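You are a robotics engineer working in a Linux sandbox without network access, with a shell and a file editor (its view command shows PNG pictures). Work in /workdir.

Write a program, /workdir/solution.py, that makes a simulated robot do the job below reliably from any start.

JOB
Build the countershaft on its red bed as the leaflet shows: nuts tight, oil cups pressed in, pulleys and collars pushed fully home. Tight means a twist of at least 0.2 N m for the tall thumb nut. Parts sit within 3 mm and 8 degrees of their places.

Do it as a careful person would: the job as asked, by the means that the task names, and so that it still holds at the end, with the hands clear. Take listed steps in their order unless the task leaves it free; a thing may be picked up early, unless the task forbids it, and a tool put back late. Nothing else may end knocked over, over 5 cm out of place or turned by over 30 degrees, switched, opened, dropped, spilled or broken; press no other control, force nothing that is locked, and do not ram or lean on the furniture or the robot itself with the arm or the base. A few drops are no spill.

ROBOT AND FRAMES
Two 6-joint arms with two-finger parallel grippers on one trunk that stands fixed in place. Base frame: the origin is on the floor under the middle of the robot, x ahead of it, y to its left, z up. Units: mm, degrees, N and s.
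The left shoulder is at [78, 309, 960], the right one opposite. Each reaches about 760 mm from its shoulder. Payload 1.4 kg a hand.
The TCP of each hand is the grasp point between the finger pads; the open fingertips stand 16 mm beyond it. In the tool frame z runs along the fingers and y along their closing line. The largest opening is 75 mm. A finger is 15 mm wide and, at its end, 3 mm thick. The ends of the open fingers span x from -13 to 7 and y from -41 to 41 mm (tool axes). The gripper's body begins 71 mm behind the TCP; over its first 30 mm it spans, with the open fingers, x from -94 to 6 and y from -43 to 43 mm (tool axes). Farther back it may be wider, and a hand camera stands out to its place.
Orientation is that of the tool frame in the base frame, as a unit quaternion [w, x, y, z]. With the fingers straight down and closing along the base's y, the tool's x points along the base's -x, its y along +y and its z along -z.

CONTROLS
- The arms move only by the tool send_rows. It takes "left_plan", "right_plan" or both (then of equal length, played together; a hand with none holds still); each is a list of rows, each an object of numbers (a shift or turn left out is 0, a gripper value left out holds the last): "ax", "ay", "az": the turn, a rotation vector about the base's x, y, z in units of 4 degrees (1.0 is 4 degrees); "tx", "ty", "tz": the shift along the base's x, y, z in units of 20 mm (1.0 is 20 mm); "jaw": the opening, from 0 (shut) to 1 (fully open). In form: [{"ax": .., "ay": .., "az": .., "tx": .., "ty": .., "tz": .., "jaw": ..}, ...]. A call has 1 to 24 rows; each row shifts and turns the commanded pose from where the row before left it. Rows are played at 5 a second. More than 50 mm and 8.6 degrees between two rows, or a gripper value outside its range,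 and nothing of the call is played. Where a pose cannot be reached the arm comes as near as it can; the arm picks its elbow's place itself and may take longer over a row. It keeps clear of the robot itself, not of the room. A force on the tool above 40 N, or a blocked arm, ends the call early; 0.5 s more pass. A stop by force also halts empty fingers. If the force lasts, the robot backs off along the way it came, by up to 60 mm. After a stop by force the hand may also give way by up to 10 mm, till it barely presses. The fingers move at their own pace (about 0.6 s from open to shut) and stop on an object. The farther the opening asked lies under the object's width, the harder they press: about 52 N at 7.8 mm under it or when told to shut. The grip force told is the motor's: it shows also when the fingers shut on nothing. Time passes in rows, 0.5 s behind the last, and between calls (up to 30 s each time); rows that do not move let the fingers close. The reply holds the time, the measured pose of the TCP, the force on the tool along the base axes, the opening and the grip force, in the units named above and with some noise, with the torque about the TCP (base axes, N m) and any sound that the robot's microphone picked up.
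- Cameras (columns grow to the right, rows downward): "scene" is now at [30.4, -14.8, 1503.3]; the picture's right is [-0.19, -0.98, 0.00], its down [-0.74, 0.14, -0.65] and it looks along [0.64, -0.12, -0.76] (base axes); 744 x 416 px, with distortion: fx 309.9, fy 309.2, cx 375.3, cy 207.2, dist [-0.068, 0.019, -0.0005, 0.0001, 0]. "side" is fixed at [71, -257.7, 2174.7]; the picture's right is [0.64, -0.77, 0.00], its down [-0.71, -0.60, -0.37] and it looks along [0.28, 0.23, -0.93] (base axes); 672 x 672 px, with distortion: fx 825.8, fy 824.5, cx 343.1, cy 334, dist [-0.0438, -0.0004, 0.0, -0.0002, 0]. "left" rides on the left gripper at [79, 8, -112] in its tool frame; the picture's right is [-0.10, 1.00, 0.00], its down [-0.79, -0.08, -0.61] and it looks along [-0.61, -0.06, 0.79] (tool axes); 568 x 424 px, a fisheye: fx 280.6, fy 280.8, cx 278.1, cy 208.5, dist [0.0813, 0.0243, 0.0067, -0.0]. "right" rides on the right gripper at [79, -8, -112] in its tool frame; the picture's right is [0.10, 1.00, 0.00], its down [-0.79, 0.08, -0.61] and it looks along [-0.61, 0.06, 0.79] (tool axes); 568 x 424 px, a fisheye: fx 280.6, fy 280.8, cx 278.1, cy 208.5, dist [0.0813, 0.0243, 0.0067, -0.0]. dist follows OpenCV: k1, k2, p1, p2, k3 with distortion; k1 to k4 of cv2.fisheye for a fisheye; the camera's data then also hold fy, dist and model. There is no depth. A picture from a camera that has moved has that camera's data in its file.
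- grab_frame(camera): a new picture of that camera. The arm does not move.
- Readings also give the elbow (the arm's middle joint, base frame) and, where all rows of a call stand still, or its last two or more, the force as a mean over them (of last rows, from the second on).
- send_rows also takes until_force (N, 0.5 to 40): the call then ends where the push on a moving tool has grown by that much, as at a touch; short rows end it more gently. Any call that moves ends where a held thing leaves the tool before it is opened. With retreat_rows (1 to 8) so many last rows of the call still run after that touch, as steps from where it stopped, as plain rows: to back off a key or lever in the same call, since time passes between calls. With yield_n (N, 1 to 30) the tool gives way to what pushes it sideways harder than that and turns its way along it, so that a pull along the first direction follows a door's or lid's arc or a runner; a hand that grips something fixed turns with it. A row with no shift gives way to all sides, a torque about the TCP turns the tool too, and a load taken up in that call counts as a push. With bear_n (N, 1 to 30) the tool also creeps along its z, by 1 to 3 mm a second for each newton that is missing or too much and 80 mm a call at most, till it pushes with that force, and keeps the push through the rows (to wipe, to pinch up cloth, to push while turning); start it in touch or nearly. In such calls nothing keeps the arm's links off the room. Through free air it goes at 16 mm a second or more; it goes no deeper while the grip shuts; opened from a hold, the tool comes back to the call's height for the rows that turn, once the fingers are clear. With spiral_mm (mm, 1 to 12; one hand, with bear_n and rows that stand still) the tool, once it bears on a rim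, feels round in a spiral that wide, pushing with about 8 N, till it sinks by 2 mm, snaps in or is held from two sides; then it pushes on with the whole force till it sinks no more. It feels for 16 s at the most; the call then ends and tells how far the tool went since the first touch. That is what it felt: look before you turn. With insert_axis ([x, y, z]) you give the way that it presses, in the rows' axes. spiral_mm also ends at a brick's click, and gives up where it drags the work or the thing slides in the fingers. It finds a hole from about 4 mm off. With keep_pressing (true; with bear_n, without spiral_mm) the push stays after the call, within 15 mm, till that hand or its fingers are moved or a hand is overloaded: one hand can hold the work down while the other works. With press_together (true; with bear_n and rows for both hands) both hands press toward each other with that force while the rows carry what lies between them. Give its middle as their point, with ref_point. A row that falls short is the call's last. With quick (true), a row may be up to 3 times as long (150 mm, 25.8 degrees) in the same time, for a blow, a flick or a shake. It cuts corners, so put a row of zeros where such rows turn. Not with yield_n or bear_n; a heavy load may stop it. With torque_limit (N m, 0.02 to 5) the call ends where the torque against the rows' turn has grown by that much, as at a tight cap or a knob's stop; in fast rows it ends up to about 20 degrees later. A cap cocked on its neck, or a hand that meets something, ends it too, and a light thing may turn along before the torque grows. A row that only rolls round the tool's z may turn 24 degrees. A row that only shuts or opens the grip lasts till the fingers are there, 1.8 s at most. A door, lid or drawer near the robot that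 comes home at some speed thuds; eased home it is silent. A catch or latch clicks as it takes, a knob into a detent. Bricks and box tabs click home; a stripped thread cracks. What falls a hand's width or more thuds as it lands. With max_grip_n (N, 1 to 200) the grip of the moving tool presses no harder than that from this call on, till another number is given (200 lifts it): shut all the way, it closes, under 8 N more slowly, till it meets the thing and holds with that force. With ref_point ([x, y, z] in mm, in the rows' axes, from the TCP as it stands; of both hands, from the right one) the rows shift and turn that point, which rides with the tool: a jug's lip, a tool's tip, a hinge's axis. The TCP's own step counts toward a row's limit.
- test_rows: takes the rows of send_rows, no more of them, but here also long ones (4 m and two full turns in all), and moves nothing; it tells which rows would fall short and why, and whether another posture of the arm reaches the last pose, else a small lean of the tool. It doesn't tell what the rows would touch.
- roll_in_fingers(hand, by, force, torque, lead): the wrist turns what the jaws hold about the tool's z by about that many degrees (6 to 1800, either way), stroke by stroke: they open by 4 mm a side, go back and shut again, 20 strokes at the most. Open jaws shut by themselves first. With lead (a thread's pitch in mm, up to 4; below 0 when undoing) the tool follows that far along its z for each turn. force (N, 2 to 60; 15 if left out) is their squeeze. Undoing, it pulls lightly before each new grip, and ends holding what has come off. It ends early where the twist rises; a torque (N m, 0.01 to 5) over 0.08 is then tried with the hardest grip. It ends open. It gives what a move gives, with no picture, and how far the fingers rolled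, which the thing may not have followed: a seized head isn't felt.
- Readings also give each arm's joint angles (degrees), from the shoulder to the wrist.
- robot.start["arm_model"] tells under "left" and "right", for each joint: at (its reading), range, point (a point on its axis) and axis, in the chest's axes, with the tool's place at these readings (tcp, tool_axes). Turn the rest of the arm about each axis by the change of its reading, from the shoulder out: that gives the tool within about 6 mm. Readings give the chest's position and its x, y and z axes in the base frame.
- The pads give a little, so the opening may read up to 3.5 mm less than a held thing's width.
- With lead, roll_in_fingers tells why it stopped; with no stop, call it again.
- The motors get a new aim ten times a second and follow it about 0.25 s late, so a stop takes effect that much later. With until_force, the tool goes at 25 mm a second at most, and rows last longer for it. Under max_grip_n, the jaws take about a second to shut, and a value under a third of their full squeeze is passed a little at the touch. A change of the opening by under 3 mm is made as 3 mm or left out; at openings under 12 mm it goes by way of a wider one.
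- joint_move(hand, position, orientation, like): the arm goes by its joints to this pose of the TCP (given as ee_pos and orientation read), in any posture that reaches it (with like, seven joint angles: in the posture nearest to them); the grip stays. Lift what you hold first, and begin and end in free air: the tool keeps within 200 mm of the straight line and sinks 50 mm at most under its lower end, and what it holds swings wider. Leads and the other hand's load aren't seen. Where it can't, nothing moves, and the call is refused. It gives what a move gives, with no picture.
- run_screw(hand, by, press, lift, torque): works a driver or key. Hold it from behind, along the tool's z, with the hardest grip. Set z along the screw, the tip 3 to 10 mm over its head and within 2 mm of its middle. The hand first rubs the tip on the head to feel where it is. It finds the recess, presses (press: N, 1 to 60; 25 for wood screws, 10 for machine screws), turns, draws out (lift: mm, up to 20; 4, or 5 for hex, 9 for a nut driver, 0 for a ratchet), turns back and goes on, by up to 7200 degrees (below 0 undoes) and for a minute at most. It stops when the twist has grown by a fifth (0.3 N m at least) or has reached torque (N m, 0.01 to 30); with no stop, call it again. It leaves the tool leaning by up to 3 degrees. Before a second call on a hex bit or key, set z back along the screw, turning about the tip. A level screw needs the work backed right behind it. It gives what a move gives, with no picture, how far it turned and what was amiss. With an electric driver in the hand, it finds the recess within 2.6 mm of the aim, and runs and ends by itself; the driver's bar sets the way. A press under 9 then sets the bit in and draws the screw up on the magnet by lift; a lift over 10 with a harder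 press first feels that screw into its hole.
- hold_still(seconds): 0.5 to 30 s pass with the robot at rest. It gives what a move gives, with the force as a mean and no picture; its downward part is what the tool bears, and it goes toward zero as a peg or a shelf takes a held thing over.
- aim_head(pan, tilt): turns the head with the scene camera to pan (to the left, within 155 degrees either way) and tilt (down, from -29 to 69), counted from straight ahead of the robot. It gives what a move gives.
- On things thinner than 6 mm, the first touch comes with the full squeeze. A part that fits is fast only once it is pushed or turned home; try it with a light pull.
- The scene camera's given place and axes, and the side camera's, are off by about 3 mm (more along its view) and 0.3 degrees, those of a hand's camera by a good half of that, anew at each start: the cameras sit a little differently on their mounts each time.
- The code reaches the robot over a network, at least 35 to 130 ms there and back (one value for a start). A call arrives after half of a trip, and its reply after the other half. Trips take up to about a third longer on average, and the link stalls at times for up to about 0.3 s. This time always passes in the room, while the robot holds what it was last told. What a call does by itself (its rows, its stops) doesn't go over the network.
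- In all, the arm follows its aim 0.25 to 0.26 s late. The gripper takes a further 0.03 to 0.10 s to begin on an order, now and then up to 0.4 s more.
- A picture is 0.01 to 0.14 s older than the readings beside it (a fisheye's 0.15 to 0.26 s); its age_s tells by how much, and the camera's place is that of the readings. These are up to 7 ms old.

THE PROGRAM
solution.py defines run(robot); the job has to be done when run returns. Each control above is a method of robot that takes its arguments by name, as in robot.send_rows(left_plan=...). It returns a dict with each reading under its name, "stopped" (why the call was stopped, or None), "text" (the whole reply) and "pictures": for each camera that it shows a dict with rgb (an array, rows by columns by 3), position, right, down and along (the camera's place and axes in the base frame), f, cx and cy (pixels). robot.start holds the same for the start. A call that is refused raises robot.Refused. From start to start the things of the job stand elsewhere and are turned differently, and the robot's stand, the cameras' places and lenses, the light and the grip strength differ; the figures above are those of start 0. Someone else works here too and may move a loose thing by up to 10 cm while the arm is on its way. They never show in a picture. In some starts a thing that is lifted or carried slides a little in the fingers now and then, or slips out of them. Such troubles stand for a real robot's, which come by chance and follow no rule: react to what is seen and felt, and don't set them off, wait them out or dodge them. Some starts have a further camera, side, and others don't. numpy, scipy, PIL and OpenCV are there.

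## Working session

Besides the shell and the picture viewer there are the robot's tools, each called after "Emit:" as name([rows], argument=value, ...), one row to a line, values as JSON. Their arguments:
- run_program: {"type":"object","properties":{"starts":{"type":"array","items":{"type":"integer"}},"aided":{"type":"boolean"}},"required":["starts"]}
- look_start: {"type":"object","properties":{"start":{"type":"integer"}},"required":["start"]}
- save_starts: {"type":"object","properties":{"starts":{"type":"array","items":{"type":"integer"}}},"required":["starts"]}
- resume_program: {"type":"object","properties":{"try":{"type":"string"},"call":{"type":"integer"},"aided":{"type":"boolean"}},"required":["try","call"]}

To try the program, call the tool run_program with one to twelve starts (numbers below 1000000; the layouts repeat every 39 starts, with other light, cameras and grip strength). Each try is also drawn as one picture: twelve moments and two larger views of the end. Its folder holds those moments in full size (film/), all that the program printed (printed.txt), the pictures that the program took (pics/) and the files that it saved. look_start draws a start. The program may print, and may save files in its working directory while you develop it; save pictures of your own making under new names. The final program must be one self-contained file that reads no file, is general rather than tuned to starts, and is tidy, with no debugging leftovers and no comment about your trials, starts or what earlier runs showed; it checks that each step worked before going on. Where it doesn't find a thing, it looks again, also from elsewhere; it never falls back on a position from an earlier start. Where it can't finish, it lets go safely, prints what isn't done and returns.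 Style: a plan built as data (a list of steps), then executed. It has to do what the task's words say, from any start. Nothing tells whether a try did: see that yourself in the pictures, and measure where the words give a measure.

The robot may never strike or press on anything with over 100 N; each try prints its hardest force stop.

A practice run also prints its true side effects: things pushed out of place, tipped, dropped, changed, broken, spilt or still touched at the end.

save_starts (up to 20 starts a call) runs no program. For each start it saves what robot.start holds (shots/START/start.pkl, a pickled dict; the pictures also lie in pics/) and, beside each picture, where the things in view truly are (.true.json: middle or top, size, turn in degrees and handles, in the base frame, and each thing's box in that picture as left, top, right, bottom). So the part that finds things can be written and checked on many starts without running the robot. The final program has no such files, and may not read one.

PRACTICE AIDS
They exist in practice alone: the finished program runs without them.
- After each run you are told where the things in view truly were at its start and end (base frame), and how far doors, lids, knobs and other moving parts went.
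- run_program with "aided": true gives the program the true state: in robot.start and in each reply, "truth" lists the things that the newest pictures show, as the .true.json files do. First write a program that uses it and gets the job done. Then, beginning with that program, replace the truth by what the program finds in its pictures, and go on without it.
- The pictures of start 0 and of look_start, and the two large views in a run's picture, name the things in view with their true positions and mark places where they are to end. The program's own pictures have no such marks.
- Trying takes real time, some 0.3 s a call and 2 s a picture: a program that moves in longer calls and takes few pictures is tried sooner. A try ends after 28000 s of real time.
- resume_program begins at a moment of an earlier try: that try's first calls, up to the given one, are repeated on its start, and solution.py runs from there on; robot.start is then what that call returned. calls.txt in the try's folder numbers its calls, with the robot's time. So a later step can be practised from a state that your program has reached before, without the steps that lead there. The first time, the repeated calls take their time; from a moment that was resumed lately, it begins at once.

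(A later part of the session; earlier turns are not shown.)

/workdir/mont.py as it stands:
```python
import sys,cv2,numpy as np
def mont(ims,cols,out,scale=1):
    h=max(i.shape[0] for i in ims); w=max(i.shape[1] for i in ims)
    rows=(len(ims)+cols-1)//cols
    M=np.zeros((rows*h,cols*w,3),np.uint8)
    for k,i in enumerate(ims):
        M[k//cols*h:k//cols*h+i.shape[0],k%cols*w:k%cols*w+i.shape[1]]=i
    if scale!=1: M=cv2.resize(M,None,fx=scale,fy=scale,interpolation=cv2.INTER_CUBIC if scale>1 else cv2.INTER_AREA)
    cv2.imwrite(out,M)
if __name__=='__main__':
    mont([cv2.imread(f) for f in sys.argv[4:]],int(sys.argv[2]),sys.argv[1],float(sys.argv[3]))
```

Emit:
look_start(start=5)

```text
clock: 0.0
left_ee_pos: [273.1, 447.5, 986.4]
left_orientation: [0.0, -0.003, 1.0, 0.009]
left_force: [-0.2, -0.3, 0.2]
left_torque: [0.01, -0.02, 0.0]
left_gripper_width: 75.0
left_finger_force: 0.0
left_joint angles: [-29.4, 4.9, 0.0, 98.1, 76.6, 90.8, -29.1]
left_elbow: [96.9, 320.9, 1223.1]
right_ee_pos: [289.3, -166.2, 1031.0]
right_orientation: [0.002, 0.0, 1.0, 0.005]
right_force: [-0.4, -0.2, 0.6]
right_torque: [-0.02, 0.01, 0.0]
right_gripper_width: 75.0
right_finger_force: 0.1
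right_joint angles: [25.8, 7.7, 0.0, 84.6, 87.2, 89.6, 25.8]
right_elbow: [110.1, -275.9, 1221.9]
chest position: [-0.1, -0.0, 959.9]
chest axes: [[1.0, -0.0004, 0.0], [0.0004, 1.0, 0.0], [0.0, 0.0, 1.0]]
head pan, tilt: [-0.3, 53.1]
pictures: runs/003_start5/pics/000_scene.png, runs/003_start5/pics/000_right.png, runs/003_start5/pics/000_left.png, runs/003_start5/pics/000_side.png
```

```bash
cd /workdir; cat > explib.py <<'E'
import numpy as np, pickle, json
from scipy.spatial.transform import Rotation as Rot
DOWN=np.diag([-1.,1,-1])
def rz(d): return Rot.from_euler('z',d,degrees=True).as_matrix()
def ry(d): return Rot.from_euler('y',d,degrees=True).as_matrix()
def rx(d): return Rot.from_euler('x',d,degrees=True).as_matrix()
def q2R(q): return Rot.from_quat([q[1],q[2],q[3],q[0]]).as_matrix()
class X:
    def __init__(s,robot):
        s.r=robot; s.last=robot.start; s.log=[]
        s.cmd={h:s.pose(h) for h in('left','right')}
    def pose(s,h): return np.array(s.last[h+'_ee_pos'],float),q2R(s.last[h+'_orientation'])
    def go(s,h,p,R,jaw=None,step=40,still=0,**kw):
        p0,R0=s.cmd[h]; d=np.array(p,float)-p0; w=Rot.from_matrix(R@R0.T).as_rotvec(degrees=True)
        n=max(1,int(np.ceil(max(np.linalg.norm(d)/step,np.linalg.norm(w)/7))))
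        row=dict(tx=d[0]/n/20,ty=d[1]/n/20,tz=d[2]/n/20,ax=w[0]/n/4,ay=w[1]/n/4,az=w[2]/n/4)
        if jaw is not None: row['jaw']=jaw
        rows=[row]*n+[{}]*still
        while rows:
            s.last=s.r.send_rows(**{h+'_plan':rows[:24]},**kw); rows=rows[24:]
        s.cmd[h]=(np.array(p,float),R)
        q,Q=s.pose(h)
        print(h,'go',np.round(p,1),'err',np.round(q-p,1),np.round(Rot.from_matrix(Q@R.T).as_rotvec(degrees=True),1),'F',s.last[h+'_force'],s.last['stopped'],'t',s.last['clock'],list(s.last.get('pictures',{})))
        return s.last
    def snap(s,cam,tag=''):
        r=s.r.grab_frame(camera=cam); s.log.append((tag,cam,r)); return r
    def save(s):
        pickle.dump(s.log,open('log.pkl','wb'))
E
cat explib.py > solution.py; cat >> solution.py <<'E'
def run(robot):
    x=X(robot)
    r=x.go('left',[400,250,950],DOWN); print(r['text'])
    r=x.snap('left'); print(r['text']); print(r.keys())
    x.go('left',[560,60,950],DOWN); x.snap('left')
    x.go('left',[620,60,930],ry(-35)@DOWN); x.snap('left')
    x.go('left',[690,110,900],ry(-35)@DOWN); x.snap('left')
    x.go('left',[690,0,900],ry(-35)@DOWN); x.snap('left')
    x.go('left',[587,54,900],DOWN); x.snap('left')
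    x.go('left',[587,54,860],DOWN); x.snap('left');x.snap('scene');x.snap('side')
    x.go('left',[587,54,860],DOWN,jaw=0,still=4); x.snap('left')
    x.go('left',[587,54,860],DOWN,jaw=0.4,still=4); x.snap('left')
    x.go('left',[587,4,860],DOWN,jaw=1); x.snap('left')
    x.go('left',[479,27,860],DOWN); x.snap('left')
    x.go('left',[479,27,820],DOWN); x.snap('left')
    for p in [(465,212),(530,212),(615,212),(615,280),(530,280),(465,280),(465,348),(551,348),(636,348)]:
        x.go('left',[p[0],p[1],850],DOWN); x.snap('left')
    x.save()
E
```

```text
(no output)
```

Emit:
run_program(starts=[0], aided=true)

```text
start 0: the program ran to its end; ended at 27 s after 44 calls; force stops 0; side effects: none; picture: runs/004_start0/film.png
truly, at the start (base frame, mm): countershaft bed middle [587.0, 4.0, 786.0], turned -92.0 degrees; bearing shell middle [465.0, 212.0, 765.0], turned -90.0 degrees; bearing shell middle [530.0, 212.0, 761.0], turned -90.0 degrees; bearing cap middle [615.0, 212.0, 765.0], turned -90.0 degrees; bearing shell middle [465.0, -152.0, 765.0], turned -90.0 degrees; bearing shell middle [530.0, -152.0, 761.0], turned -90.0 degrees; bearing cap middle [615.0, -152.0, 765.0], turned -90.0 degrees; stepped countershaft middle [479.0, 27.0, 774.0], turned -87.0 degrees; brass spacer ring middle [465.0, 348.0, 765.0], turned -90.0 degrees; vee pulley middle [551.0, 348.0, 781.0], turned -90.0 degrees; black stop collar middle [636.0, 348.0, 767.0], turned -90.0 degrees; flanged belt pulley middle [499.0, -288.0, 779.0], turned -90.0 degrees; black stop collar middle [600.0, -288.0, 767.0], turned -90.0 degrees; tall thumb nut middle [465.0, 280.0, 766.0], turned -90.0 degrees; tall thumb nut middle [530.0, 280.0, 766.0], turned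 -90.0 degrees; oil cup middle [615.0, 280.0, 769.0], turned -90.0 degrees
truly, at the end (base frame, mm): countershaft bed middle [587.0, 4.0, 786.0], turned -92.0 degrees; bearing shell middle [465.0, 212.0, 765.0], turned -90.0 degrees; bearing shell middle [530.0, 212.0, 761.0], turned -90.0 degrees; bearing cap middle [615.0, 212.0, 765.0], turned -90.0 degrees; bearing shell middle [465.0, -152.0, 765.0], turned -90.0 degrees; bearing shell middle [530.0, -152.0, 761.0], turned -90.0 degrees; bearing cap middle [615.0, -152.0, 765.0], turned -90.0 degrees; stepped countershaft middle [479.0, 27.0, 774.0], turned -87.0 degrees; brass spacer ring middle [465.0, 348.0, 765.0], turned -90.0 degrees; vee pulley middle [551.0, 348.0, 781.0], turned -90.0 degrees; black stop collar middle [636.0, 348.0, 767.0], turned -90.0 degrees; flanged belt pulley middle [499.0, -288.0, 779.0], turned -90.0 degrees; black stop collar middle [600.0, -288.0, 767.0], turned -90.0 degrees; tall thumb nut middle [465.0, 280.0, 766.0], turned -90.0 degrees; tall thumb nut middle [530.0, 280.0, 766.0], turned -90.0 degrees; oil cup middle [615.0, 280.0, 769.0], turned -90.0 degrees
, 986.9]
right_orientation: [-0.002, 0.001, 1.0, -0.007]
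right_force: [-0.5, 0.3, 0.1]
right_torque: [0.01, 0.0, 0.02]
right_gripper_width: 75.0
right_finger_force: 0.1
right_joint angles: [-37.8, 4.4, 0.0, 98.5, 76.8, 90.7, -37.8]
right_elbow: [92.1, -325.0, 1223.0]
left joints allow a turn about the tool's z of: [130.0, -110.0]
chest position: [0.0, -0.0, 960.0]
chest axes: [[1.0, 0.0, 0.0], [0.0, 1.0, 0.0], [0.0, 0.0, 1.0]]
head pan, tilt: [-10.9, 49.1]
taken
dict_keys(['stopped', 'text', 'taken', 'truth', 'pictures'])
left go [560  60 950] err [-97.4 118.8   2.9] [-0.5 -0.6  0. ] F [0.9, 0.2, 0.3] None t 3.0 []
left go [620  60 930] err [-97.  117.   -5.9] [-0.4  0.8  0.2] F [2.0, -0.2, -0.6] None t 4.8 []
left go [690 110 900] err [-101.2  114.6    3.3] [-0.1 -0.4  0.4] F [-3.0, 0.8, 0.4] None t 6.0 []
left go [690   0 900] err [-99.  116.6   3.4] [-0.6 -0.6 -0.3] F [-3.3, 2.3, -0.4] None t 7.3 []
left go [587  54 900] err [-97.6 113.4   3.2] [ 0.1 -1.   0.3] F [-1.1, -0.1, 0.4] None t 8.9 []
left go [587  54 860] err [-99.4 114.2  -2. ] [ 0.3 -0.5  0.2] F [2.1, -0.2, -0.2] None t 9.7 []
left go [587  54 860] err [-100.1  114.2   -2.6] [ 0.2 -0.1  0.2] F [-0.5, 0.3, 0.1] None t 11.9 []
left go [587  54 860] err [-100.1  114.1   -2.7] [ 0.2 -0.1  0.2] F [-0.2, 0.8, -0.1] None t 13.7 []
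left go [587   4 860] err [-98.5 117.3   2.8] [ 0.1 -0.6 -0.2] F [-5.0, 1.1, -0.4] None t 14.7 []
left go [479  27 860] err [-98.6 119.7  -2.4] [ 0.5  0.3 -0.2] F [2.3, -0.2, -0.3] None t 15.9 []
left go [479  27 820] err [-95.5 117.    7.5] [-0.2 -1.1 -0.2] F [0.0, -0.2, 0.7] None t 16.8 []
left go [465 212 850] err [-95.  117.7  -4.5] [ 0.5 -0.1  0.2] F [-0.1, -1.1, -0.7] None t 18.4 []
left go [530 212 850] err [-9.930e+01  1.193e+02 -1.000e-01] [ 0.5 -0.5  0. ] F [-1.3, -0.2, 0.3] None t 19.4 []
left go [615 212 850] err [-99.  117.    3.1] [ 0.5 -0.5 -0.1] F [-4.4, -0.2, 0.0] None t 20.6 []
left go [615 280 850] err [-98.4 114.9   3.2] [ 0.5 -0.6  0.3] F [-3.9, -0.5, -0.2] None t 21.6 []
left go [530 280 850] err [-97.  114.3  -3.5] [0.3 0.3 0.1] F [2.0, 0.3, -0.3] None t 22.9 []
left go [465 280 850] err [-97.8 114.1  -3.5] [0.3 0.5 0. ] F [1.7, 0.0, -0.2] None t 23.9 []
left go [465 348 850] err [-99.6 113.8  -0.3] [ 0.7 -0.3  0.1] F [-0.7, -1.0, -0.8] None t 24.9 []
left go [551 348 850] err [-100.2  118.     1.7] [ 0.7 -0.3 -0.2] F [-3.5, -1.3, 0.2] None t 26.1 []
left go [636 348 850] err [-125.7  120.8    3.2] [ 0.5 -0.8 -0.1] F [2.1, 0.0, 0.4] None t 27.3 []
```

```bash
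cd /workdir; ls runs/004_start0 runs/004_start0/*/ | head -80 | tr '\n' ' '; head -40 runs/004_start0/printed.txt; head -5 runs/004_start0/calls.txt
```

```text
runs/004_start0: calls.txt film film.png log.pkl pics printed.txt solution.py  runs/004_start0/film/: 00_0s.png 01_6s.png 02_6s.png 03_10s.png 04_10s.png 05_16s.png 06_16s.png 07_22s.png 08_22s.png 09_27s.png 10_27s.png 11_27s.png  runs/004_start0/pics/: 000_left.json 000_left.png 000_right.json 000_right.png 000_scene.json 000_scene.png 000_side.json 000_side.png 002_left.json 002_left.png 004_left.json 004_left.png 006_left.json 006_left.png 009_left.json 009_left.png 011_left.json 011_left.png 013_left.json 013_left.png 015_left.json 015_left.png 016_scene.json 016_scene.png 017_side.json 017_side.png 019_left.json 019_left.png 021_left.json 021_left.png 023_left.json 023_left.png 026_left.json 026_left.png 028_left.json 028_left.png 030_left.json 030_left.png 032_left.json 032_left.png 034_left.json 034_left.png 037_left.json 037_left.png 039_left.json 039_left.png 041_left.json 041_left.png 043_left.json 043_left.png 045_left.json 045_left.png 048_left.json 048_left.png left go [400 250 950] err [-2.4  1.8  2.8] [-0.2 -0.2  0. ] F [-2.4, 1.3, -0.4] None t 1.8 []
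clock: 1.8
left_ee_pos: [397.6, 251.8, 952.8]
left_orientation: [0.002, 0.0, 1.0, -0.002]
left_force: [-2.4, 1.3, -0.4]
left_torque: [-0.01, -0.02, -0.04]
left_gripper_width: 75.0
left_finger_force: 0.0
left_joint angles: [7.1, 24.9, 0.0, 80.2, 74.6, 89.8, 7.1]
left_elbow: [190.0, 284.0, 1199.0]
right_ee_pos: [246.6, -481.9, 986.9]
right_orientation: [-0.002, 0.001, 1.0, -0.007]
right_force: [-0.5, 0.3, 0.1]
right_torque: [0.01, 0.0, 0.02]
right_gripper_width: 75.0
right_finger_force: 0.1
right_joint angles: [-37.8, 4.4, 0.0, 98.5, 76.8, 90.7, -37.8]
right_elbow: [92.1, -325.0, 1223.0]
left joints allow a turn about the tool's z of: [130.0, -110.0]
chest position: [0.0, -0.0, 960.0]
chest axes: [[1.0, 0.0, 0.0], [0.0, 1.0, 0.0], [0.0, 0.0, 1.0]]
head pan, tilt: [-10.9, 49.1]
taken
dict_keys(['stopped', 'text', 'taken', 'truth', 'pictures'])
left go [560  60 950] err [-97.4 118.8   2.9] [-0.5 -0.6  0. ] F [0.9, 0.2, 0.3] None t 3.0 []
left go [620  60 930] err [-97.  117.   -5.9] [-0.4  0.8  0.2] F [2.0, -0.2, -0.6] None t 4.8 []
left go [690 110 900] err [-101.2  114.6    3.3] [-0.1 -0.4  0.4] F [-3.0, 0.8, 0.4] None t 6.0 []
left go [690   0 900] err [-99.  116.6   3.4] [-0.6 -0.6 -0.3] F [-3.3, 2.3, -0.4] None t 7.3 []
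left go [587  54 900] err [-97.6 113.4   3.2] [ 0.1 -1.   0.3] F [-1.1, -0.1, 0.4] None t 8.9 []
left go [587  54 860] err [-99.4 114.2  -2. ] [ 0.3 -0.5  0.2] F [2.1, -0.2, -0.2] None t 9.7 []
left go [587  54 860] err [-100.1  114.2   -2.6] [ 0.2 -0.1  0.2] F [-0.5, 0.3, 0.1] None t 11.9 []
left go [587  54 860] err [-100.1  114.1   -2.7] [ 0.2 -0.1  0.2] F [-0.2, 0.8, -0.1] None t 13.7 []
left go [587   4 860] err [-98.5 117.3   2.8] [ 0.1 -0.6 -0.2] F [-5.0, 1.1, -0.4] None t 14.7 []
left go [479  27 860] err [-98.6 119.7  -2.4] [ 0.5  0.3 -0.2] F [2.3, -0.2, -0.3] None t 15.9 []
left go [479  27 820] err [-95.5 117.    7.5] [-0.2 -1.1 -0.2] F [0.0, -0.2, 0.7] None t 16.8 []
left go [465 212 850] err [-95.  117.7  -4.5] [ 0.5 -0.1  0.2] F [-0.1, -1.1, -0.7] None t 18.4 []
left go [530 212 850] err [-9.930e+01  1.193e+02 -1.000e-01] [ 0.5 -0.5  0. ] F [-1.3, -0.2, 0.3] None t 19.4 []
left go [615 212 850] err [-99.  117.    3.1] [ 0.5 -0.5 -0.1] F [-4.4, -0.2, 0.0] None t 20.6 []
left go [615 280 850] err [-98.4 114.9   3.2] [ 0.5 -0.6  0.3] F [-3.9, -0.5, -0.2] None t 21.6 []
left go [530 280 850] err [-97.  114.3  -3.5] [0.3 0.3 0.1] F [2.0, 0.3, -0.3] None t 22.9 []
1 1.8 s send_rows
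2 1.8 s grab_frame
3 3.0 s send_rows
4 3.0 s grab_frame
5 4.8 s send_rows
```

```bash
cd /workdir; python3 - <<'E'
import re
s=open('explib.py').read()
s=s.replace("        return s.last\n    def snap","        if np.linalg.norm(q-p)>15: print(s.last['text'][-500:],{k:v for k,v in s.last.items() if not k.startswith(('left','right','text','truth','chest'))})\n        return s.last\n    def snap")
open('explib.py','w').write(s)
E
cat explib.py > solution.py; cat >> solution.py <<'E'
def run(robot):
    x=X(robot)
    r=x.go('left',[400,250,950],DOWN)
    print(robot.test_rows(left_plan=[dict(tx=160/20/7,ty=-190/20/7)]*7)['text'])
    x.go('left',[560,60,950],DOWN)
    print(robot.test_rows(left_plan=[dict(tx=160/20/7,ty=-190/20/7)]*7)['text'])
    print([a for a in dir(robot) if not a.startswith('_')])
E
```

```text
(no output)
```

Emit:
run_program(starts=[0])

```text
start 0: the program ran to its end; ended at 3 s after 4 calls; force stops 0; side effects: none; picture: runs/005_start0/film.png
truly, at the start (base frame, mm): countershaft bed middle [587.0, 4.0, 786.0], turned -92.0 degrees; bearing shell middle [465.0, 212.0, 765.0], turned -90.0 degrees; bearing shell middle [530.0, 212.0, 761.0], turned -90.0 degrees; bearing cap middle [615.0, 212.0, 765.0], turned -90.0 degrees; bearing shell middle [465.0, -152.0, 765.0], turned -90.0 degrees; bearing shell middle [530.0, -152.0, 761.0], turned -90.0 degrees; bearing cap middle [615.0, -152.0, 765.0], turned -90.0 degrees; stepped countershaft middle [479.0, 27.0, 774.0], turned -87.0 degrees; brass spacer ring middle [465.0, 348.0, 765.0], turned -90.0 degrees; vee pulley middle [551.0, 348.0, 781.0], turned -90.0 degrees; black stop collar middle [636.0, 348.0, 767.0], turned -90.0 degrees; flanged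 belt pulley middle [499.0, -288.0, 779.0], turned -90.0 degrees; black stop collar middle [600.0, -288.0, 767.0], turned -90.0 degrees; tall thumb nut middle [465.0, 280.0, 766.0], turned -90.0 degrees; tall thumb nut middle [530.0, 280.0, 766.0], turned -90.0 degrees; oil cup middle [615.0, 280.0, 769.0], turned -90.0 degrees
truly, at the end (base frame, mm): countershaft bed middle [587.0, 4.0, 786.0], turned -92.0 degrees; bearing shell middle [465.0, 212.0, 765.0], turned -90.0 degrees; bearing shell middle [530.0, 212.0, 761.0], turned -90.0 degrees; bearing cap middle [615.0, 212.0, 765.0], turned -90.0 degrees; bearing shell middle [465.0, -152.0, 765.0], turned -90.0 degrees; bearing shell middle [530.0, -152.0, 761.0], turned -90.0 degrees; bearing cap middle [615.0, -152.0, 765.0], turned -90.0 degrees; stepped countershaft middle [479.0, 27.0, 774.0], turned -87.0 degrees; brass spacer ring middle [465.0, 348.0, 765.0], turned -90.0 degrees; vee pulley middle [551.0, 348.0, 781.0], turned -90.0 degrees; black stop collar middle [636.0, 348.0, 767.0], turned -90.0 degrees; flanged belt pulley middle [499.0, -288.0, 779.0], turned -90.0 degrees; black stop collar middle [600.0, -288.0, 767.0], turned -90.0 degrees; tall thumb nut middle [465.0, 280.0, 766.0], turned -90.0 degrees; tall thumb nut middle [530.0, 280.0, 766.0], turned -90.0 degrees; oil cup middle [615.0, 280.0, 769.0], turned -90.0 degrees
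left go [400 250 950] err [-2.2  1.6  2.7] [-0.2 -0.2 -0.1] F [-2.4, 1.3, -0.4] None t 1.9 []
left hand would fall short: row 3, 4, 5, 6, 7 (row 3: joint 4 at its end (1 is at the shoulder); short by 10.0 mm and 0.0 degrees; no clear posture reaches the last pose from here; it does with the tool turned by [0.0, -30.0, 0.0] degrees about the base axes)
left go [560  60 950] err [-97.9 118.7   3.2] [-0.5 -0.6  0. ] F [1.4, 0.3, 0.6] None t 3.1 []
0 degrees)
right_ee_pos: [246.7, -481.9, 986.9]
right_orientation: [-0.002, 0.001, 1.0, -0.007]
right_force: [0.5, 0.2, 0.0]
right_torque: [0.01, 0.01, -0.03]
right_gripper_width: 75.0
right_finger_force: 0.0
right_joint angles: [-37.8, 4.4, 0.0, 98.5, 76.8, 90.7, -37.8]
right_elbow: [92.1, -325.0, 1223.0]
left joints allow a turn about the tool's z of: [140.0, -100.0]
chest position: [0.0, -0.0, 960.0]
chest axes: [[1.0, 0.0, 0.0], [0.0, 1.0, 0.0], [0.0, 0.0, 1.0]]
head pan, tilt: [-10.9, 49.1] {'stopped': None, 'clock': 3.1, 'head pan, tilt': [-10.9, 49.1], 'pictures': {}}
left hand would fall short: row 1, 2, 3, 4, 5, 6, 7 (row 1: joint 4 at its end (1 is at the shoulder); short by 32.0 mm and 0.0 degrees; no clear posture reaches the last pose from here)
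['Refused', 'start']
```

```bash
cd /workdir; cat > kin.py <<'E'
import numpy as np,pickle
from scipy.spatial.transform import Rotation as Rot
from scipy.optimize import least_squares
from explib import *
st=pickle.load(open('shots/0/start.pkl','rb'))
AM=st['arm_model']
def fk(h,q):
    m=AM[h]; R=np.eye(3); t=np.zeros(3)
    for i in range(7):
        a=np.array(m['axis'][i]); 
        if not a.any(): continue
        a=a/np.linalg.norm(a); p=np.array(m['point'][i])
        Ri=Rot.from_rotvec(a*np.radians(q[i]-m['at'][i])).as_matrix()
        t=t+R@(p-Ri@p); R=R@Ri
    return R@np.array(m['tcp'])+t+[0,0,960],R@np.array(m['tool_axes']).T
def ik(h,p,R,q0=None):
    m=AM[h]; q0=np.array(m['at'] if q0 is None else q0); idx=[0,1,3,4,5,6]
    def f(x):
        q=q0.copy(); q[idx]=x; a,B=fk(h,q)
        return np.r_[a-p,Rot.from_matrix(B@R.T).as_rotvec()*200]
    r=least_squares(f,q0[idx]); q=q0.copy(); q[idx]=r.x
    rg=np.array(m['range'])[idx]
    return q,np.linalg.norm(r.fun),np.min(np.minimum(r.x-rg[:,0],rg[:,1]-r.x))
if __name__=='__main__':
    print(fk('left',[7.1, 24.9, 0.0, 80.2, 74.6, 89.8, 7.1]))
    for p in [(465,212),(636,348),(615,212),(480,30),(590,55),(640,90),(680,50),(640,-20),(640,180)]:
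      for tilt in (0,15,30):
        out=[]
        for z in (765,810,850,900,950):
            q,e,mg=ik('left',np.array([*p,z]),ry(-tilt)@DOWN)
            out.append(f'{z}: q4={q[4]:4.0f} q3={q[3]:4.0f} m={mg:4.0f} e={e:2.0f}')
        print(p,tilt,' | '.join(out))
E
python3 kin.py
```

```text
(array([397.54733846, 251.87429014, 953.02112493]), array([[-1.00000651e+00, -3.51240694e-05,  4.60845893e-03],
       [-6.57822740e-05,  1.00000767e+00, -4.10477379e-03],
       [-4.59307160e-03, -4.08843623e-03, -9.99992881e-01]]))
(465, 212) 0 765: q4=  50 q3=  77 m=  38 e= 0 | 810: q4=  57 q3=  74 m=  31 e= 0 | 850: q4=  64 q3=  69 m=  24 e= 0 | 900: q4=  75 q3=  61 m=  13 e= 0 | 950: q4=  87 q3=  47 m=   1 e= 0
(465, 212) 15 765: q4=  25 q3= 100 m=  63 e= 0 | 810: q4=  33 q3=  97 m=  55 e= 0 | 850: q4=  41 q3=  93 m=  47 e= 0 | 900: q4=  51 q3=  86 m=  37 e= 0 | 950: q4=  62 q3=  76 m=  26 e= 0
(465, 212) 30 765: q4=  -0 q3= 118 m=  57 e= 0 | 810: q4=   9 q3= 116 m=  59 e= 0 | 850: q4=  17 q3= 112 m=  63 e= 0 | 900: q4=  28 q3= 106 m=  60 e= 0 | 950: q4=  39 q3=  98 m=  49 e= 0
(636, 348) 0 765: q4=  69 q3=  14 m=  12 e=56 | 810: q4=  73 q3=  14 m=  12 e=59 | 850: q4=  76 q3=  14 m=  12 e=65 | 900: q4=  79 q3=  14 m=   9 e=74 | 950: q4=  81 q3=  14 m=   7 e=86
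(636, 348) 15 765: q4=  63 q3=  14 m=  12 e=15 | 810: q4=  67 q3=  14 m=  12 e=19 | 850: q4=  70 q3=  14 m=  12 e=24 | 900: q4=  73 q3=  14 m=  12 e=34 | 950: q4=  76 q3=  14 m=  12 e=46
(636, 348) 30 765: q4=  28 q3=  58 m=  54 e= 0 | 810: q4=  35 q3=  55 m=  53 e= 0 | 850: q4=  42 q3=  50 m=  46 e= 0 | 900: q4=  54 q3=  37 m=  34 e= 0 | 950: q4=  70 q3=  14 m=  12 e= 5
(615, 212) 0 765: q4=  71 q3=  14 m=  12 e=45 | 810: q4=  75 q3=  14 m=  12 e=49 | 850: q4=  78 q3=  14 m=  10 e=54 | 900: q4=  82 q3=  14 m=   6 e=64 | 950: q4=  84 q3=  14 m=   4 e=76
(615, 212) 15 765: q4=  66 q3=  14 m=  12 e= 5 | 810: q4=  70 q3=  14 m=  12 e= 9 | 850: q4=  73 q3=  14 m=  12 e=15 | 900: q4=  76 q3=  14 m=  12 e=24 | 950: q4=  78 q3=  14 m=  10 e=36
(615, 212) 30 765: q4=  24 q3=  67 m=  58 e= 0 | 810: q4=  31 q3=  64 m=  57 e= 0 | 850: q4=  38 q3=  59 m=  50 e= 0 | 900: q4=  49 q3=  49 m=  39 e= 0 | 950: q4=  64 q3=  30 m=  24 e= 0
(480, 30) 0 765: q4=  81 q3=  14 m=   7 e= 2 | 810: q4=  85 q3=  14 m=   3 e= 5 | 850: q4=  88 q3=  14 m=  -0 e=11 | 900: q4=  92 q3=  14 m=  -4 e=21 | 950: q4=  95 q3=  14 m=  -7 e=34
(480, 30) 15 765: q4=  43 q3=  65 m=  45 e= 0 | 810: q4=  51 q3=  62 m=  37 e= 0 | 850: q4=  58 q3=  56 m=  30 e= 0 | 900: q4=  70 q3=  44 m=  18 e= 0 | 950: q4=  90 q3=  14 m=  -2 e= 1
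(480, 30) 30 765: q4=  18 q3=  88 m=  69 e= 0 | 810: q4=  26 q3=  85 m=  62 e= 0 | 850: q4=  33 q3=  81 m=  55 e= 0 | 900: q4=  43 q3=  74 m=  45 e= 0 | 950: q4=  54 q3=  64 m=  34 e= 0
(590, 55) 0 765: q4=  69 q3=  14 m=  12 e=57 | 810: q4=  73 q3=  14 m=  12 e=61 | 850: q4=  75 q3=  14 m=  12 e=66 | 900: q4=  79 q3=  14 m=   9 e=75 | 950: q4=  81 q3=  14 m=   7 e=87
(590, 55) 15 765: q4=  63 q3=  14 m=  12 e=20 | 810: q4=  67 q3=  14 m=  12 e=24 | 850: q4=  70 q3=  14 m=  12 e=29 | 900: q4=  73 q3=  14 m=  12 e=38 | 950: q4=  76 q3=  14 m=  12 e=50
(590, 55) 30 765: q4=  35 q3=  50 m=  48 e= 0 | 810: q4=  42 q3=  46 m=  44 e= 0 | 850: q4=  50 q3=  38 m=  36 e= 0 | 900: q4=  68 q3=  14 m=  12 e= 2 | 950: q4=  70 q3=  14 m=  12 e=13
(640, 90) 0 765: q4=  64 q3=  14 m=  12 e=79 | 810: q4=  67 q3=  14 m=  12 e=82 | 850: q4=  70 q3=  14 m=  12 e=87 | 900: q4=  73 q3=  14 m=  12 e=96 | 950: q4=  76 q3=  14 m=  12 e=107
(640, 90) 15 765: q4=  58 q3=  14 m=  12 e=41 | 810: q4=  62 q3=  14 m=  12 e=44 | 850: q4=  65 q3=  14 m=  12 e=49 | 900: q4=  68 q3=  14 m=  12 e=58 | 950: q4=  70 q3=  14 m=  12 e=69
(640, 90) 30 765: q4=  51 q3=  14 m=  12 e= 3 | 810: q4=  55 q3=  14 m=  12 e= 6 | 850: q4=  59 q3=  14 m=  12 e=11 | 900: q4=  62 q3=  14 m=  12 e=20 | 950: q4=  64 q3=  14 m=  12 e=31
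(680, 50) 0 765: q4=  56 q3=  14 m=  12 e=111 | 810: q4=  59 q3=  14 m=  12 e=114 | 850: q4=  62 q3=  14 m=  12 e=119 | 900: q4=  65 q3=  14 m=  12 e=127 | 950: q4=  67 q3=  14 m=  12 e=137
(680, 50) 15 765: q4=  50 q3=  14 m=  12 e=74 | 810: q4=  53 q3=  14 m=  12 e=77 | 850: q4=  56 q3=  14 m=  12 e=81 | 900: q4=  59 q3=  14 m=  12 e=89 | 950: q4=  61 q3=  14 m=  12 e=99
(680, 50) 30 765: q4=  43 q3=  14 m=  12 e=37 | 810: q4=  47 q3=  14 m=  12 e=40 | 850: q4=  50 q3=  14 m=  12 e=44 | 900: q4=  53 q3=  14 m=  12 e=52 | 950: q4=  55 q3=  14 m=  12 e=62
(640, -20) 0 765: q4=  57 q3=  14 m=  12 e=106 | 810: q4=  61 q3=  14 m=  12 e=109 | 850: q4=  63 q3=  14 m=  12 e=114 | 900: q4=  66 q3=  14 m=  12 e=122 | 950: q4=  69 q3=  14 m=  12 e=132
(640, -20) 15 765: q4=  51 q3=  14 m=  12 e=71 | 810: q4=  55 q3=  14 m=  12 e=74 | 850: q4=  58 q3=  14 m=  12 e=78 | 900: q4=  61 q3=  14 m=  12 e=86 | 950: q4=  63 q3=  14 m=  12 e=96
(640, -20) 30 765: q4=  45 q3=  14 m=  12 e=36 | 810: q4=  49 q3=  14 m=  12 e=39 | 850: q4=  52 q3=  14 m=  12 e=43 | 900: q4=  55 q3=  14 m=  12 e=50 | 950: q4=  57 q3=  14 m=  12 e=61
(640, 180) 0 765: q4=  67 q3=  14 m=  12 e=64 | 810: q4=  71 q3=  14 m=  12 e=68 | 850: q4=  74 q3=  14 m=  12 e=73 | 900: q4=  77 q3=  14 m=  11 e=82 | 950: q4=  79 q3=  14 m=   9 e=94
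(640, 180) 15 765: q4=  61 q3=  14 m=  12 e=25 | 810: q4=  65 q3=  14 m=  12 e=28 | 850: q4=  68 q3=  14 m=  12 e=33 | 900: q4=  71 q3=  14 m=  12 e=42 | 950: q4=  74 q3=  14 m=  12 e=54
(640, 180) 30 765: q4=  33 q3=  48 m=  46 e= 0 | 810: q4=  41 q3=  44 m=  42 e= 0 | 850: q4=  49 q3=  36 m=  34 e= 0 | 900: q4=  65 q3=  14 m=  12 e= 3 | 950: q4=  68 q3=  14 m=  12 e=14
```

```bash
cd /workdir; python3 mont.py v/a.png 3 1 runs/004_start0/pics/0{09,15,19,21,30,32}_left.png
```

```text
(no output)
```

View /workdir/v/a.png

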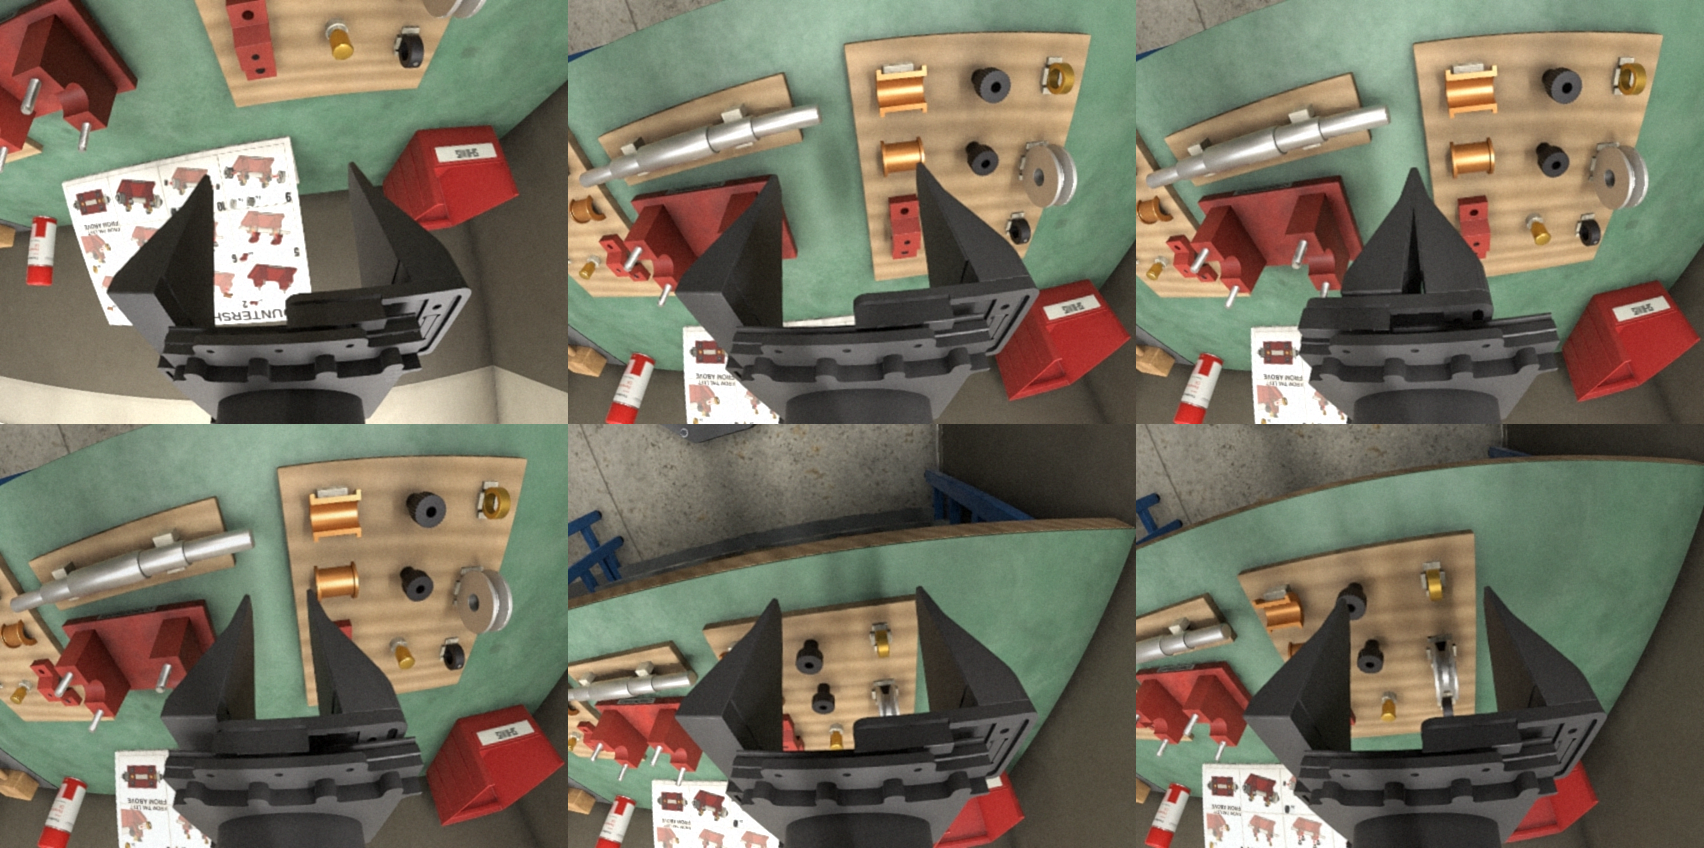

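```bash
cd /workdir; cat > /tmp/t.py <<'E'
import pickle,numpy as np,cv2
from kin import *
s=pickle.load(open('shots/0/start.pkl','rb'))
def ray(p,uv):
    K=np.array([[p['f'],0,p['cx']],[0,p['fy'],p['cy']],[0,0,1]])
    x=cv2.undistortPoints(np.array([[uv]],float),K,p['dist'])[0,0]
    return p['right']*x[0]+p['down']*x[1]+p['along']
p=s['pictures']['side']
for n,uv,z in [('leafL',(640/3+180,447/3+40),740),('leafR',(1175/3+180,798/3+40),740),('trayL',(85/3+180,692/3+40),752),('trayL',(372/3+180,406/3+40),752),('trayL',(615/3+180,583/3+40),752),('trayL',(330/3+180,888/3+40),752),('trayR',(698/3+180,1188/3+40),752),('trayR',(1255/3+180,1060/3+40),752),('edge',(180,735/3+40),740),('edge',(940/3+180,540),740)]:
    d=ray(p,uv); print(n,p['position']+d*(z-p['position'][2])/d[2])
E
PYTHONPATH=. python3 /tmp/t.py
```

```text
Traceback (most recent call last):
  File "/tmp/t.py", line 1, in <module>
    import pickle,numpy as np,cv2
ModuleNotFoundError: No module named 'cv2'
```

```bash
cd /workdir; echo $PYTHONPATH; which python3; cp /tmp/t.py t.py; python3 t.py
```

```text
/bin/python3
leafL [807.47934649 228.47469138 740.        ]
leafR [ 825.31630726 -191.33242964  740.        ]
trayL [433.22338171 382.35997414 752.        ]
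trayL [710.93677916 381.5372824  752.        ]
trayL [711.12175367 172.96224614 752.        ]
trayL [432.80739217 174.01278645 752.        ]
trayR [ 429.40950301 -117.47749166  752.        ]
trayR [ 707.15107933 -326.42592215  752.        ]
edge [379.22855228 408.47491055 740.        ]
edge [ 377.58557544 -335.17720032  740.        ]
```

```bash
cd /workdir; cat > explib.py <<'E'
import numpy as np, pickle, json
from scipy.spatial.transform import Rotation as Rot
DOWN=np.diag([-1.,1,-1])
def rz(d): return Rot.from_euler('z',d,degrees=True).as_matrix()
def ry(d): return Rot.from_euler('y',d,degrees=True).as_matrix()
def rx(d): return Rot.from_euler('x',d,degrees=True).as_matrix()
def q2R(q): return Rot.from_quat([q[1],q[2],q[3],q[0]]).as_matrix()
def ori(tilt,yaw=0,roll=0): return rz(yaw)@ry(-tilt)@DOWN@rz(roll)
class X:
    def __init__(s,robot):
        s.r=robot; s.last=robot.start; s.log=[]; s.moves=[]
        s.cmd={h:s.pose(h) for h in('left','right')}
    def pose(s,h): return np.array(s.last[h+'_ee_pos'],float),q2R(s.last[h+'_orientation'])
    def go(s,h,p,R,jaw=None,step=40,still=1,test=True,quiet=False,**kw):
        p0,R0=s.cmd[h]; d=np.array(p,float)-p0; w=Rot.from_matrix(R@R0.T).as_rotvec(degrees=True)
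        n=max(1,int(np.ceil(max(np.linalg.norm(d)/step,np.linalg.norm(w)/7))))
        row=dict(tx=d[0]/n/20,ty=d[1]/n/20,tz=d[2]/n/20,ax=w[0]/n/4,ay=w[1]/n/4,az=w[2]/n/4)
        if jaw is not None: row['jaw']=jaw
        rows=[row]*n+[{}]*still
        if test:
            t=s.r.test_rows(**{h+'_plan':rows[:24]})['text']
            if 'short' in t: print('SKIP',h,p,t[:200]); return None
        while rows:
            s.last=s.r.send_rows(**{h+'_plan':rows[:24]},**kw); rows=rows[24:]
        s.cmd[h]=(np.array(p,float),R)
        q,Q=s.pose(h)
        s.moves.append((h,np.array(p,float),R,{k:v for k,v in s.last.items() if k not in('pictures',)}))
        if not quiet: print(h,'go',np.round(p,1),'err',np.round(q-p,1),np.round(Rot.from_matrix(Q@R.T).as_rotvec(degrees=True),1),'F',s.last[h+'_force'],s.last['stopped'],'t',s.last['clock'])
        return s.last
    def snap(s,cam,tag=''):
        r=s.r.grab_frame(camera=cam); s.log.append((tag,cam,r,{k:v for k,v in s.last.items() if k not in('pictures','truth')})); return r
    def save(s):
        pickle.dump((s.r.start,s.log,s.moves),open('log.pkl','wb'))
E
cat explib.py > solution.py; cat >> solution.py <<'E'
def run(robot):
    x=X(robot)
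    def v(h,p,tilt,yaw=0,roll=0,jaw=None,tag=''):
        if x.go(h,p,ori(tilt,yaw,roll),jaw=jaw,still=3 if jaw is not None else 1,quiet=True): x.snap(h,tag)
    h='left'
    x.go(h,[420,280,930],ori(20))
    for p in [(700,170,900),(700,110,930),(720,170,850),(720,90,860)]: v(h,p,75,-10,jaw=1,tag='leaf')
    for p in [(720,170,960),(720,100,990)]: v(h,p,75,-10,tag='leaf')
    x.go(h,[600,100,900],ori(50))
    v(h,(590,60,870),40,0,tag='bed'); v(h,(600,54,860),50,0,tag='bed'); v(h,(610,10,870),55,-20,tag='bed'); v(h,(590,30,860),45,-45,tag='bed'); v(h,(590,40,860),45,-20,70,tag='bed'); v(h,(590,40,860),45,-20,-70,tag='bed');v(h,(590,40,880),45,-20,0,tag='bed')
    v(h,(520,60,860),30,0,tag='shaft');v(h,(500,80,820),20,0,tag='shaft');v(h,(500,30,820),25,0,tag='shaft');v(h,(490,110,820),15,0,tag='shaft');v(h,(490,110,820),15,0,-60,tag='shaft')
    for p,t in [((490,212),5),((550,212),15),((635,212),35),((635,280),35),((550,280),15),((490,280),5),((490,348),5)]:
        v(h,[p[0],p[1],815],t,tag='trayL')
    v(h,(490,348,850),5,tag='trayL')
    v(h,(575,348,845),25,tag='trayL');v(h,(650,348,845),40,tag='trayL');v(h,(650,348,815),40,tag='trayL');v(h,(636,348,850),40,0,80,tag='trayL');v(h,(551,348,850),25,0,80,tag='trayL');v(h,(551,348,850),25,0,-80,tag='trayL');v(h,(465,335,830),10,0,-80,tag='trayL')
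    v(h,(465,200,830),10,0,-80,tag='trayL');v(h,(530,200,830),15,0,-80,tag='trayL');v(h,(615,200,830),35,0,-80,tag='trayL');v(h,(615,280,830),35,0,0,tag='trayL')
    for j in (0,.2,.4,.6,.8,1): v(h,(560,120,900),35,0,0,jaw=j,tag='jaw')
    rng=np.random.default_rng(0)
    p=np.array([580,90,900.]);x.go(h,p,ori(45),quiet=True)
    for k in range(40):
        x.go(h,p+rng.normal(size=3)*rng.choice([1,3,6]),ori(45+rng.normal()*1,rng.normal()),quiet=True,test=False,still=int(rng.choice([0,2])))
    x.go(h,[400,350,950],ori(10))
    h='right'
    x.go(h,[420,-280,930],ori(20))
    for p in [(700,-130,900),(700,-50,930),(720,-130,850),(720,-50,860),(720,-130,960),(720,-60,990)]: v(h,p,75,10,jaw=1,tag='leaf')
    x.go(h,[600,-100,900],ori(50))
    v(h,(590,-46,870),40,0,tag='bed'); v(h,(600,-46,860),50,0,tag='bed'); v(h,(590,-20,860),45,45,tag='bed'); v(h,(590,-40,860),45,20,70,tag='bed'); v(h,(590,-40,880),45,20,0,tag='bed')
    v(h,(500,-40,820),20,0,tag='shaft');v(h,(490,-70,820),15,0,60,tag='shaft')
    v(h,(490,-152,830),10,tag='trayR');v(h,(620,-220,830),35,tag='trayR');v(h,(620,-288,830),35,tag='trayR');v(h,(520,-288,845),15,tag='trayR');v(h,(499,-288,845),15,0,80,tag='trayR');v(h,(499,-288,845),15,0,-80,tag='trayR');v(h,(600,-288,845),35,0,-80,tag='trayR')
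    for j in (0,.2,.4,.6,.8,1): v(h,(560,-120,900),35,0,0,jaw=j,tag='jaw')
    x.save()
E
```

```text
(no output)
```

Emit:
run_program(starts=[0], aided=true)

```text
start 0: the program ran to its end; ended at 190 s after 259 calls; force stops 0; side effects: none; picture: runs/006_start0/film.png
truly, at the start (base frame, mm): countershaft bed middle [587.0, 4.0, 786.0], turned -92.0 degrees; bearing shell middle [465.0, 212.0, 765.0], turned -90.0 degrees; bearing shell middle [530.0, 212.0, 761.0], turned -90.0 degrees; bearing cap middle [615.0, 212.0, 765.0], turned -90.0 degrees; bearing shell middle [465.0, -152.0, 765.0], turned -90.0 degrees; bearing shell middle [530.0, -152.0, 761.0], turned -90.0 degrees; bearing cap middle [615.0, -152.0, 765.0], turned -90.0 degrees; stepped countershaft middle [479.0, 27.0, 774.0], turned -87.0 degrees; brass spacer ring middle [465.0, 348.0, 765.0], turned -90.0 degrees; vee pulley middle [551.0, 348.0, 781.0], turned -90.0 degrees; black stop collar middle [636.0, 348.0, 767.0], turned -90.0 degrees; flanged belt pulley middle [499.0, -288.0, 779.0], turned -90.0 degrees; black stop collar middle [600.0, -288.0, 767.0], turned -90.0 degrees; tall thumb nut middle [465.0, 280.0, 766.0], turned -90.0 degrees; tall thumb nut middle [530.0, 280.0, 766.0], turned -90.0 degrees; oil cup middle [615.0, 280.0, 769.0], turned -90.0 degrees
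truly, at the end (base frame, mm): countershaft bed middle [587.0, 4.0, 786.0], turned -92.0 degrees; bearing shell middle [465.0, 212.0, 765.0], turned -90.0 degrees; bearing shell middle [530.0, 212.0, 761.0], turned -90.0 degrees; bearing cap middle [615.0, 212.0, 765.0], turned -90.0 degrees; bearing shell middle [465.0, -152.0, 765.0], turned -90.0 degrees; bearing shell middle [530.0, -152.0, 761.0], turned -90.0 degrees; bearing cap middle [615.0, -152.0, 765.0], turned -90.0 degrees; stepped countershaft middle [479.0, 27.0, 774.0], turned -87.0 degrees; brass spacer ring middle [465.0, 348.0, 765.0], turned -90.0 degrees; vee pulley middle [551.0, 348.0, 781.0], turned -90.0 degrees; black stop collar middle [636.0, 348.0, 767.0], turned -90.0 degrees; flanged belt pulley middle [499.0, -288.0, 779.0], turned -90.0 degrees; black stop collar middle [600.0, -288.0, 767.0], turned -90.0 degrees; tall thumb nut middle [465.0, 280.0, 766.0], turned -90.0 degrees; tall thumb nut middle [530.0, 280.0, 766.0], turned -90.0 degrees; oil cup middle [615.0, 280.0, 769.0], turned -90.0 degrees
left go [420 280 930] err [-3.5  1.2  3.6] [-0.5  0.2 -0.3] F [-0.8, 1.1, 0.5] None t 2.0
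left go [600 100 900] err [ 5.7  0.8 -5. ] [-0.2 -0.1 -0.2] F [2.2, -0.7, 0.0] None t 14.9
left go [400 350 950] err [ 1.  -2.8 -4.8] [0.3 0.2 0.1] F [-0.2, -0.8, -0.7] None t 129.1
right go [ 420 -280  930] err [-6.2  1.4  2.8] [0.3 0.4 0.3] F [-1.5, -0.2, -0.3] None t 131.3
right go [ 600 -100  900] err [ 1.4  0.3 -6.9] [-0.2  0.5  0.2] F [1.3, 0.9, -0.8] None t 145.4
```

```bash
cd /workdir; cat > vw.py <<'E'
import sys,pickle,cv2,numpy as np
from mont import mont
def load(run): return pickle.load(open(f'runs/{run}/log.pkl','rb'))
if __name__=='__main__':
    st,log,mv=load(sys.argv[1]); cols=int(sys.argv[2]); sc=float(sys.argv[3]); h=int(sys.argv[4])
    ims=[]
    for i in map(int,sys.argv[5:]):
        im=list(log[i][2]['pictures'].values())[0]['rgb'][:h,:,::-1][::-1,::-1].copy(); cv2.putText(im,str(i),(3,14),0,.5,(0,255,255)); ims.append(im)
    mont(ims,cols,'v/a.png',sc)
E
python3 -c "
from vw import *
st,log,mv=load('006_start0')
print([(i,l[0],l[1][0]) for i,l in enumerate(log)])"
python3 vw.py 006_start0 2 1.6 330 0 1 4 5
```

```text
[(0, 'leaf', 'l'), (1, 'leaf', 'l'), (2, 'leaf', 'l'), (3, 'leaf', 'l'), (4, 'leaf', 'l'), (5, 'leaf', 'l'), (6, 'bed', 'l'), (7, 'bed', 'l'), (8, 'bed', 'l'), (9, 'bed', 'l'), (10, 'bed', 'l'), (11, 'bed', 'l'), (12, 'bed', 'l'), (13, 'shaft', 'l'), (14, 'shaft', 'l'), (15, 'shaft', 'l'), (16, 'shaft', 'l'), (17, 'shaft', 'l'), (18, 'trayL', 'l'), (19, 'trayL', 'l'), (20, 'trayL', 'l'), (21, 'trayL', 'l'), (22, 'trayL', 'l'), (23, 'trayL', 'l'), (24, 'trayL', 'l'), (25, 'trayL', 'l'), (26, 'trayL', 'l'), (27, 'trayL', 'l'), (28, 'trayL', 'l'), (29, 'trayL', 'l'), (30, 'trayL', 'l'), (31, 'trayL', 'l'), (32, 'trayL', 'l'), (33, 'trayL', 'l'), (34, 'trayL', 'l'), (35, 'trayL', 'l'), (36, 'trayL', 'l'), (37, 'jaw', 'l'), (38, 'jaw',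 'l'), (39, 'jaw', 'l'), (40, 'jaw', 'l'), (41, 'jaw', 'l'), (42, 'jaw', 'l'), (43, 'leaf', 'r'), (44, 'leaf', 'r'), (45, 'leaf', 'r'), (46, 'leaf', 'r'), (47, 'leaf', 'r'), (48, 'leaf', 'r'), (49, 'bed', 'r'), (50, 'bed', 'r'), (51, 'bed', 'r'), (52, 'bed', 'r'), (53, 'bed', 'r'), (54, 'shaft', 'r'), (55, 'shaft', 'r'), (56, 'trayR', 'r'), (57, 'trayR', 'r'), (58, 'trayR', 'r'), (59, 'trayR', 'r'), (60, 'trayR', 'r'), (61, 'trayR', 'r'), (62, 'trayR', 'r'), (63, 'jaw', 'r'), (64, 'jaw', 'r'), (65, 'jaw', 'r'), (66, 'jaw', 'r'), (67, 'jaw', 'r'), (68, 'jaw', 'r')]
```

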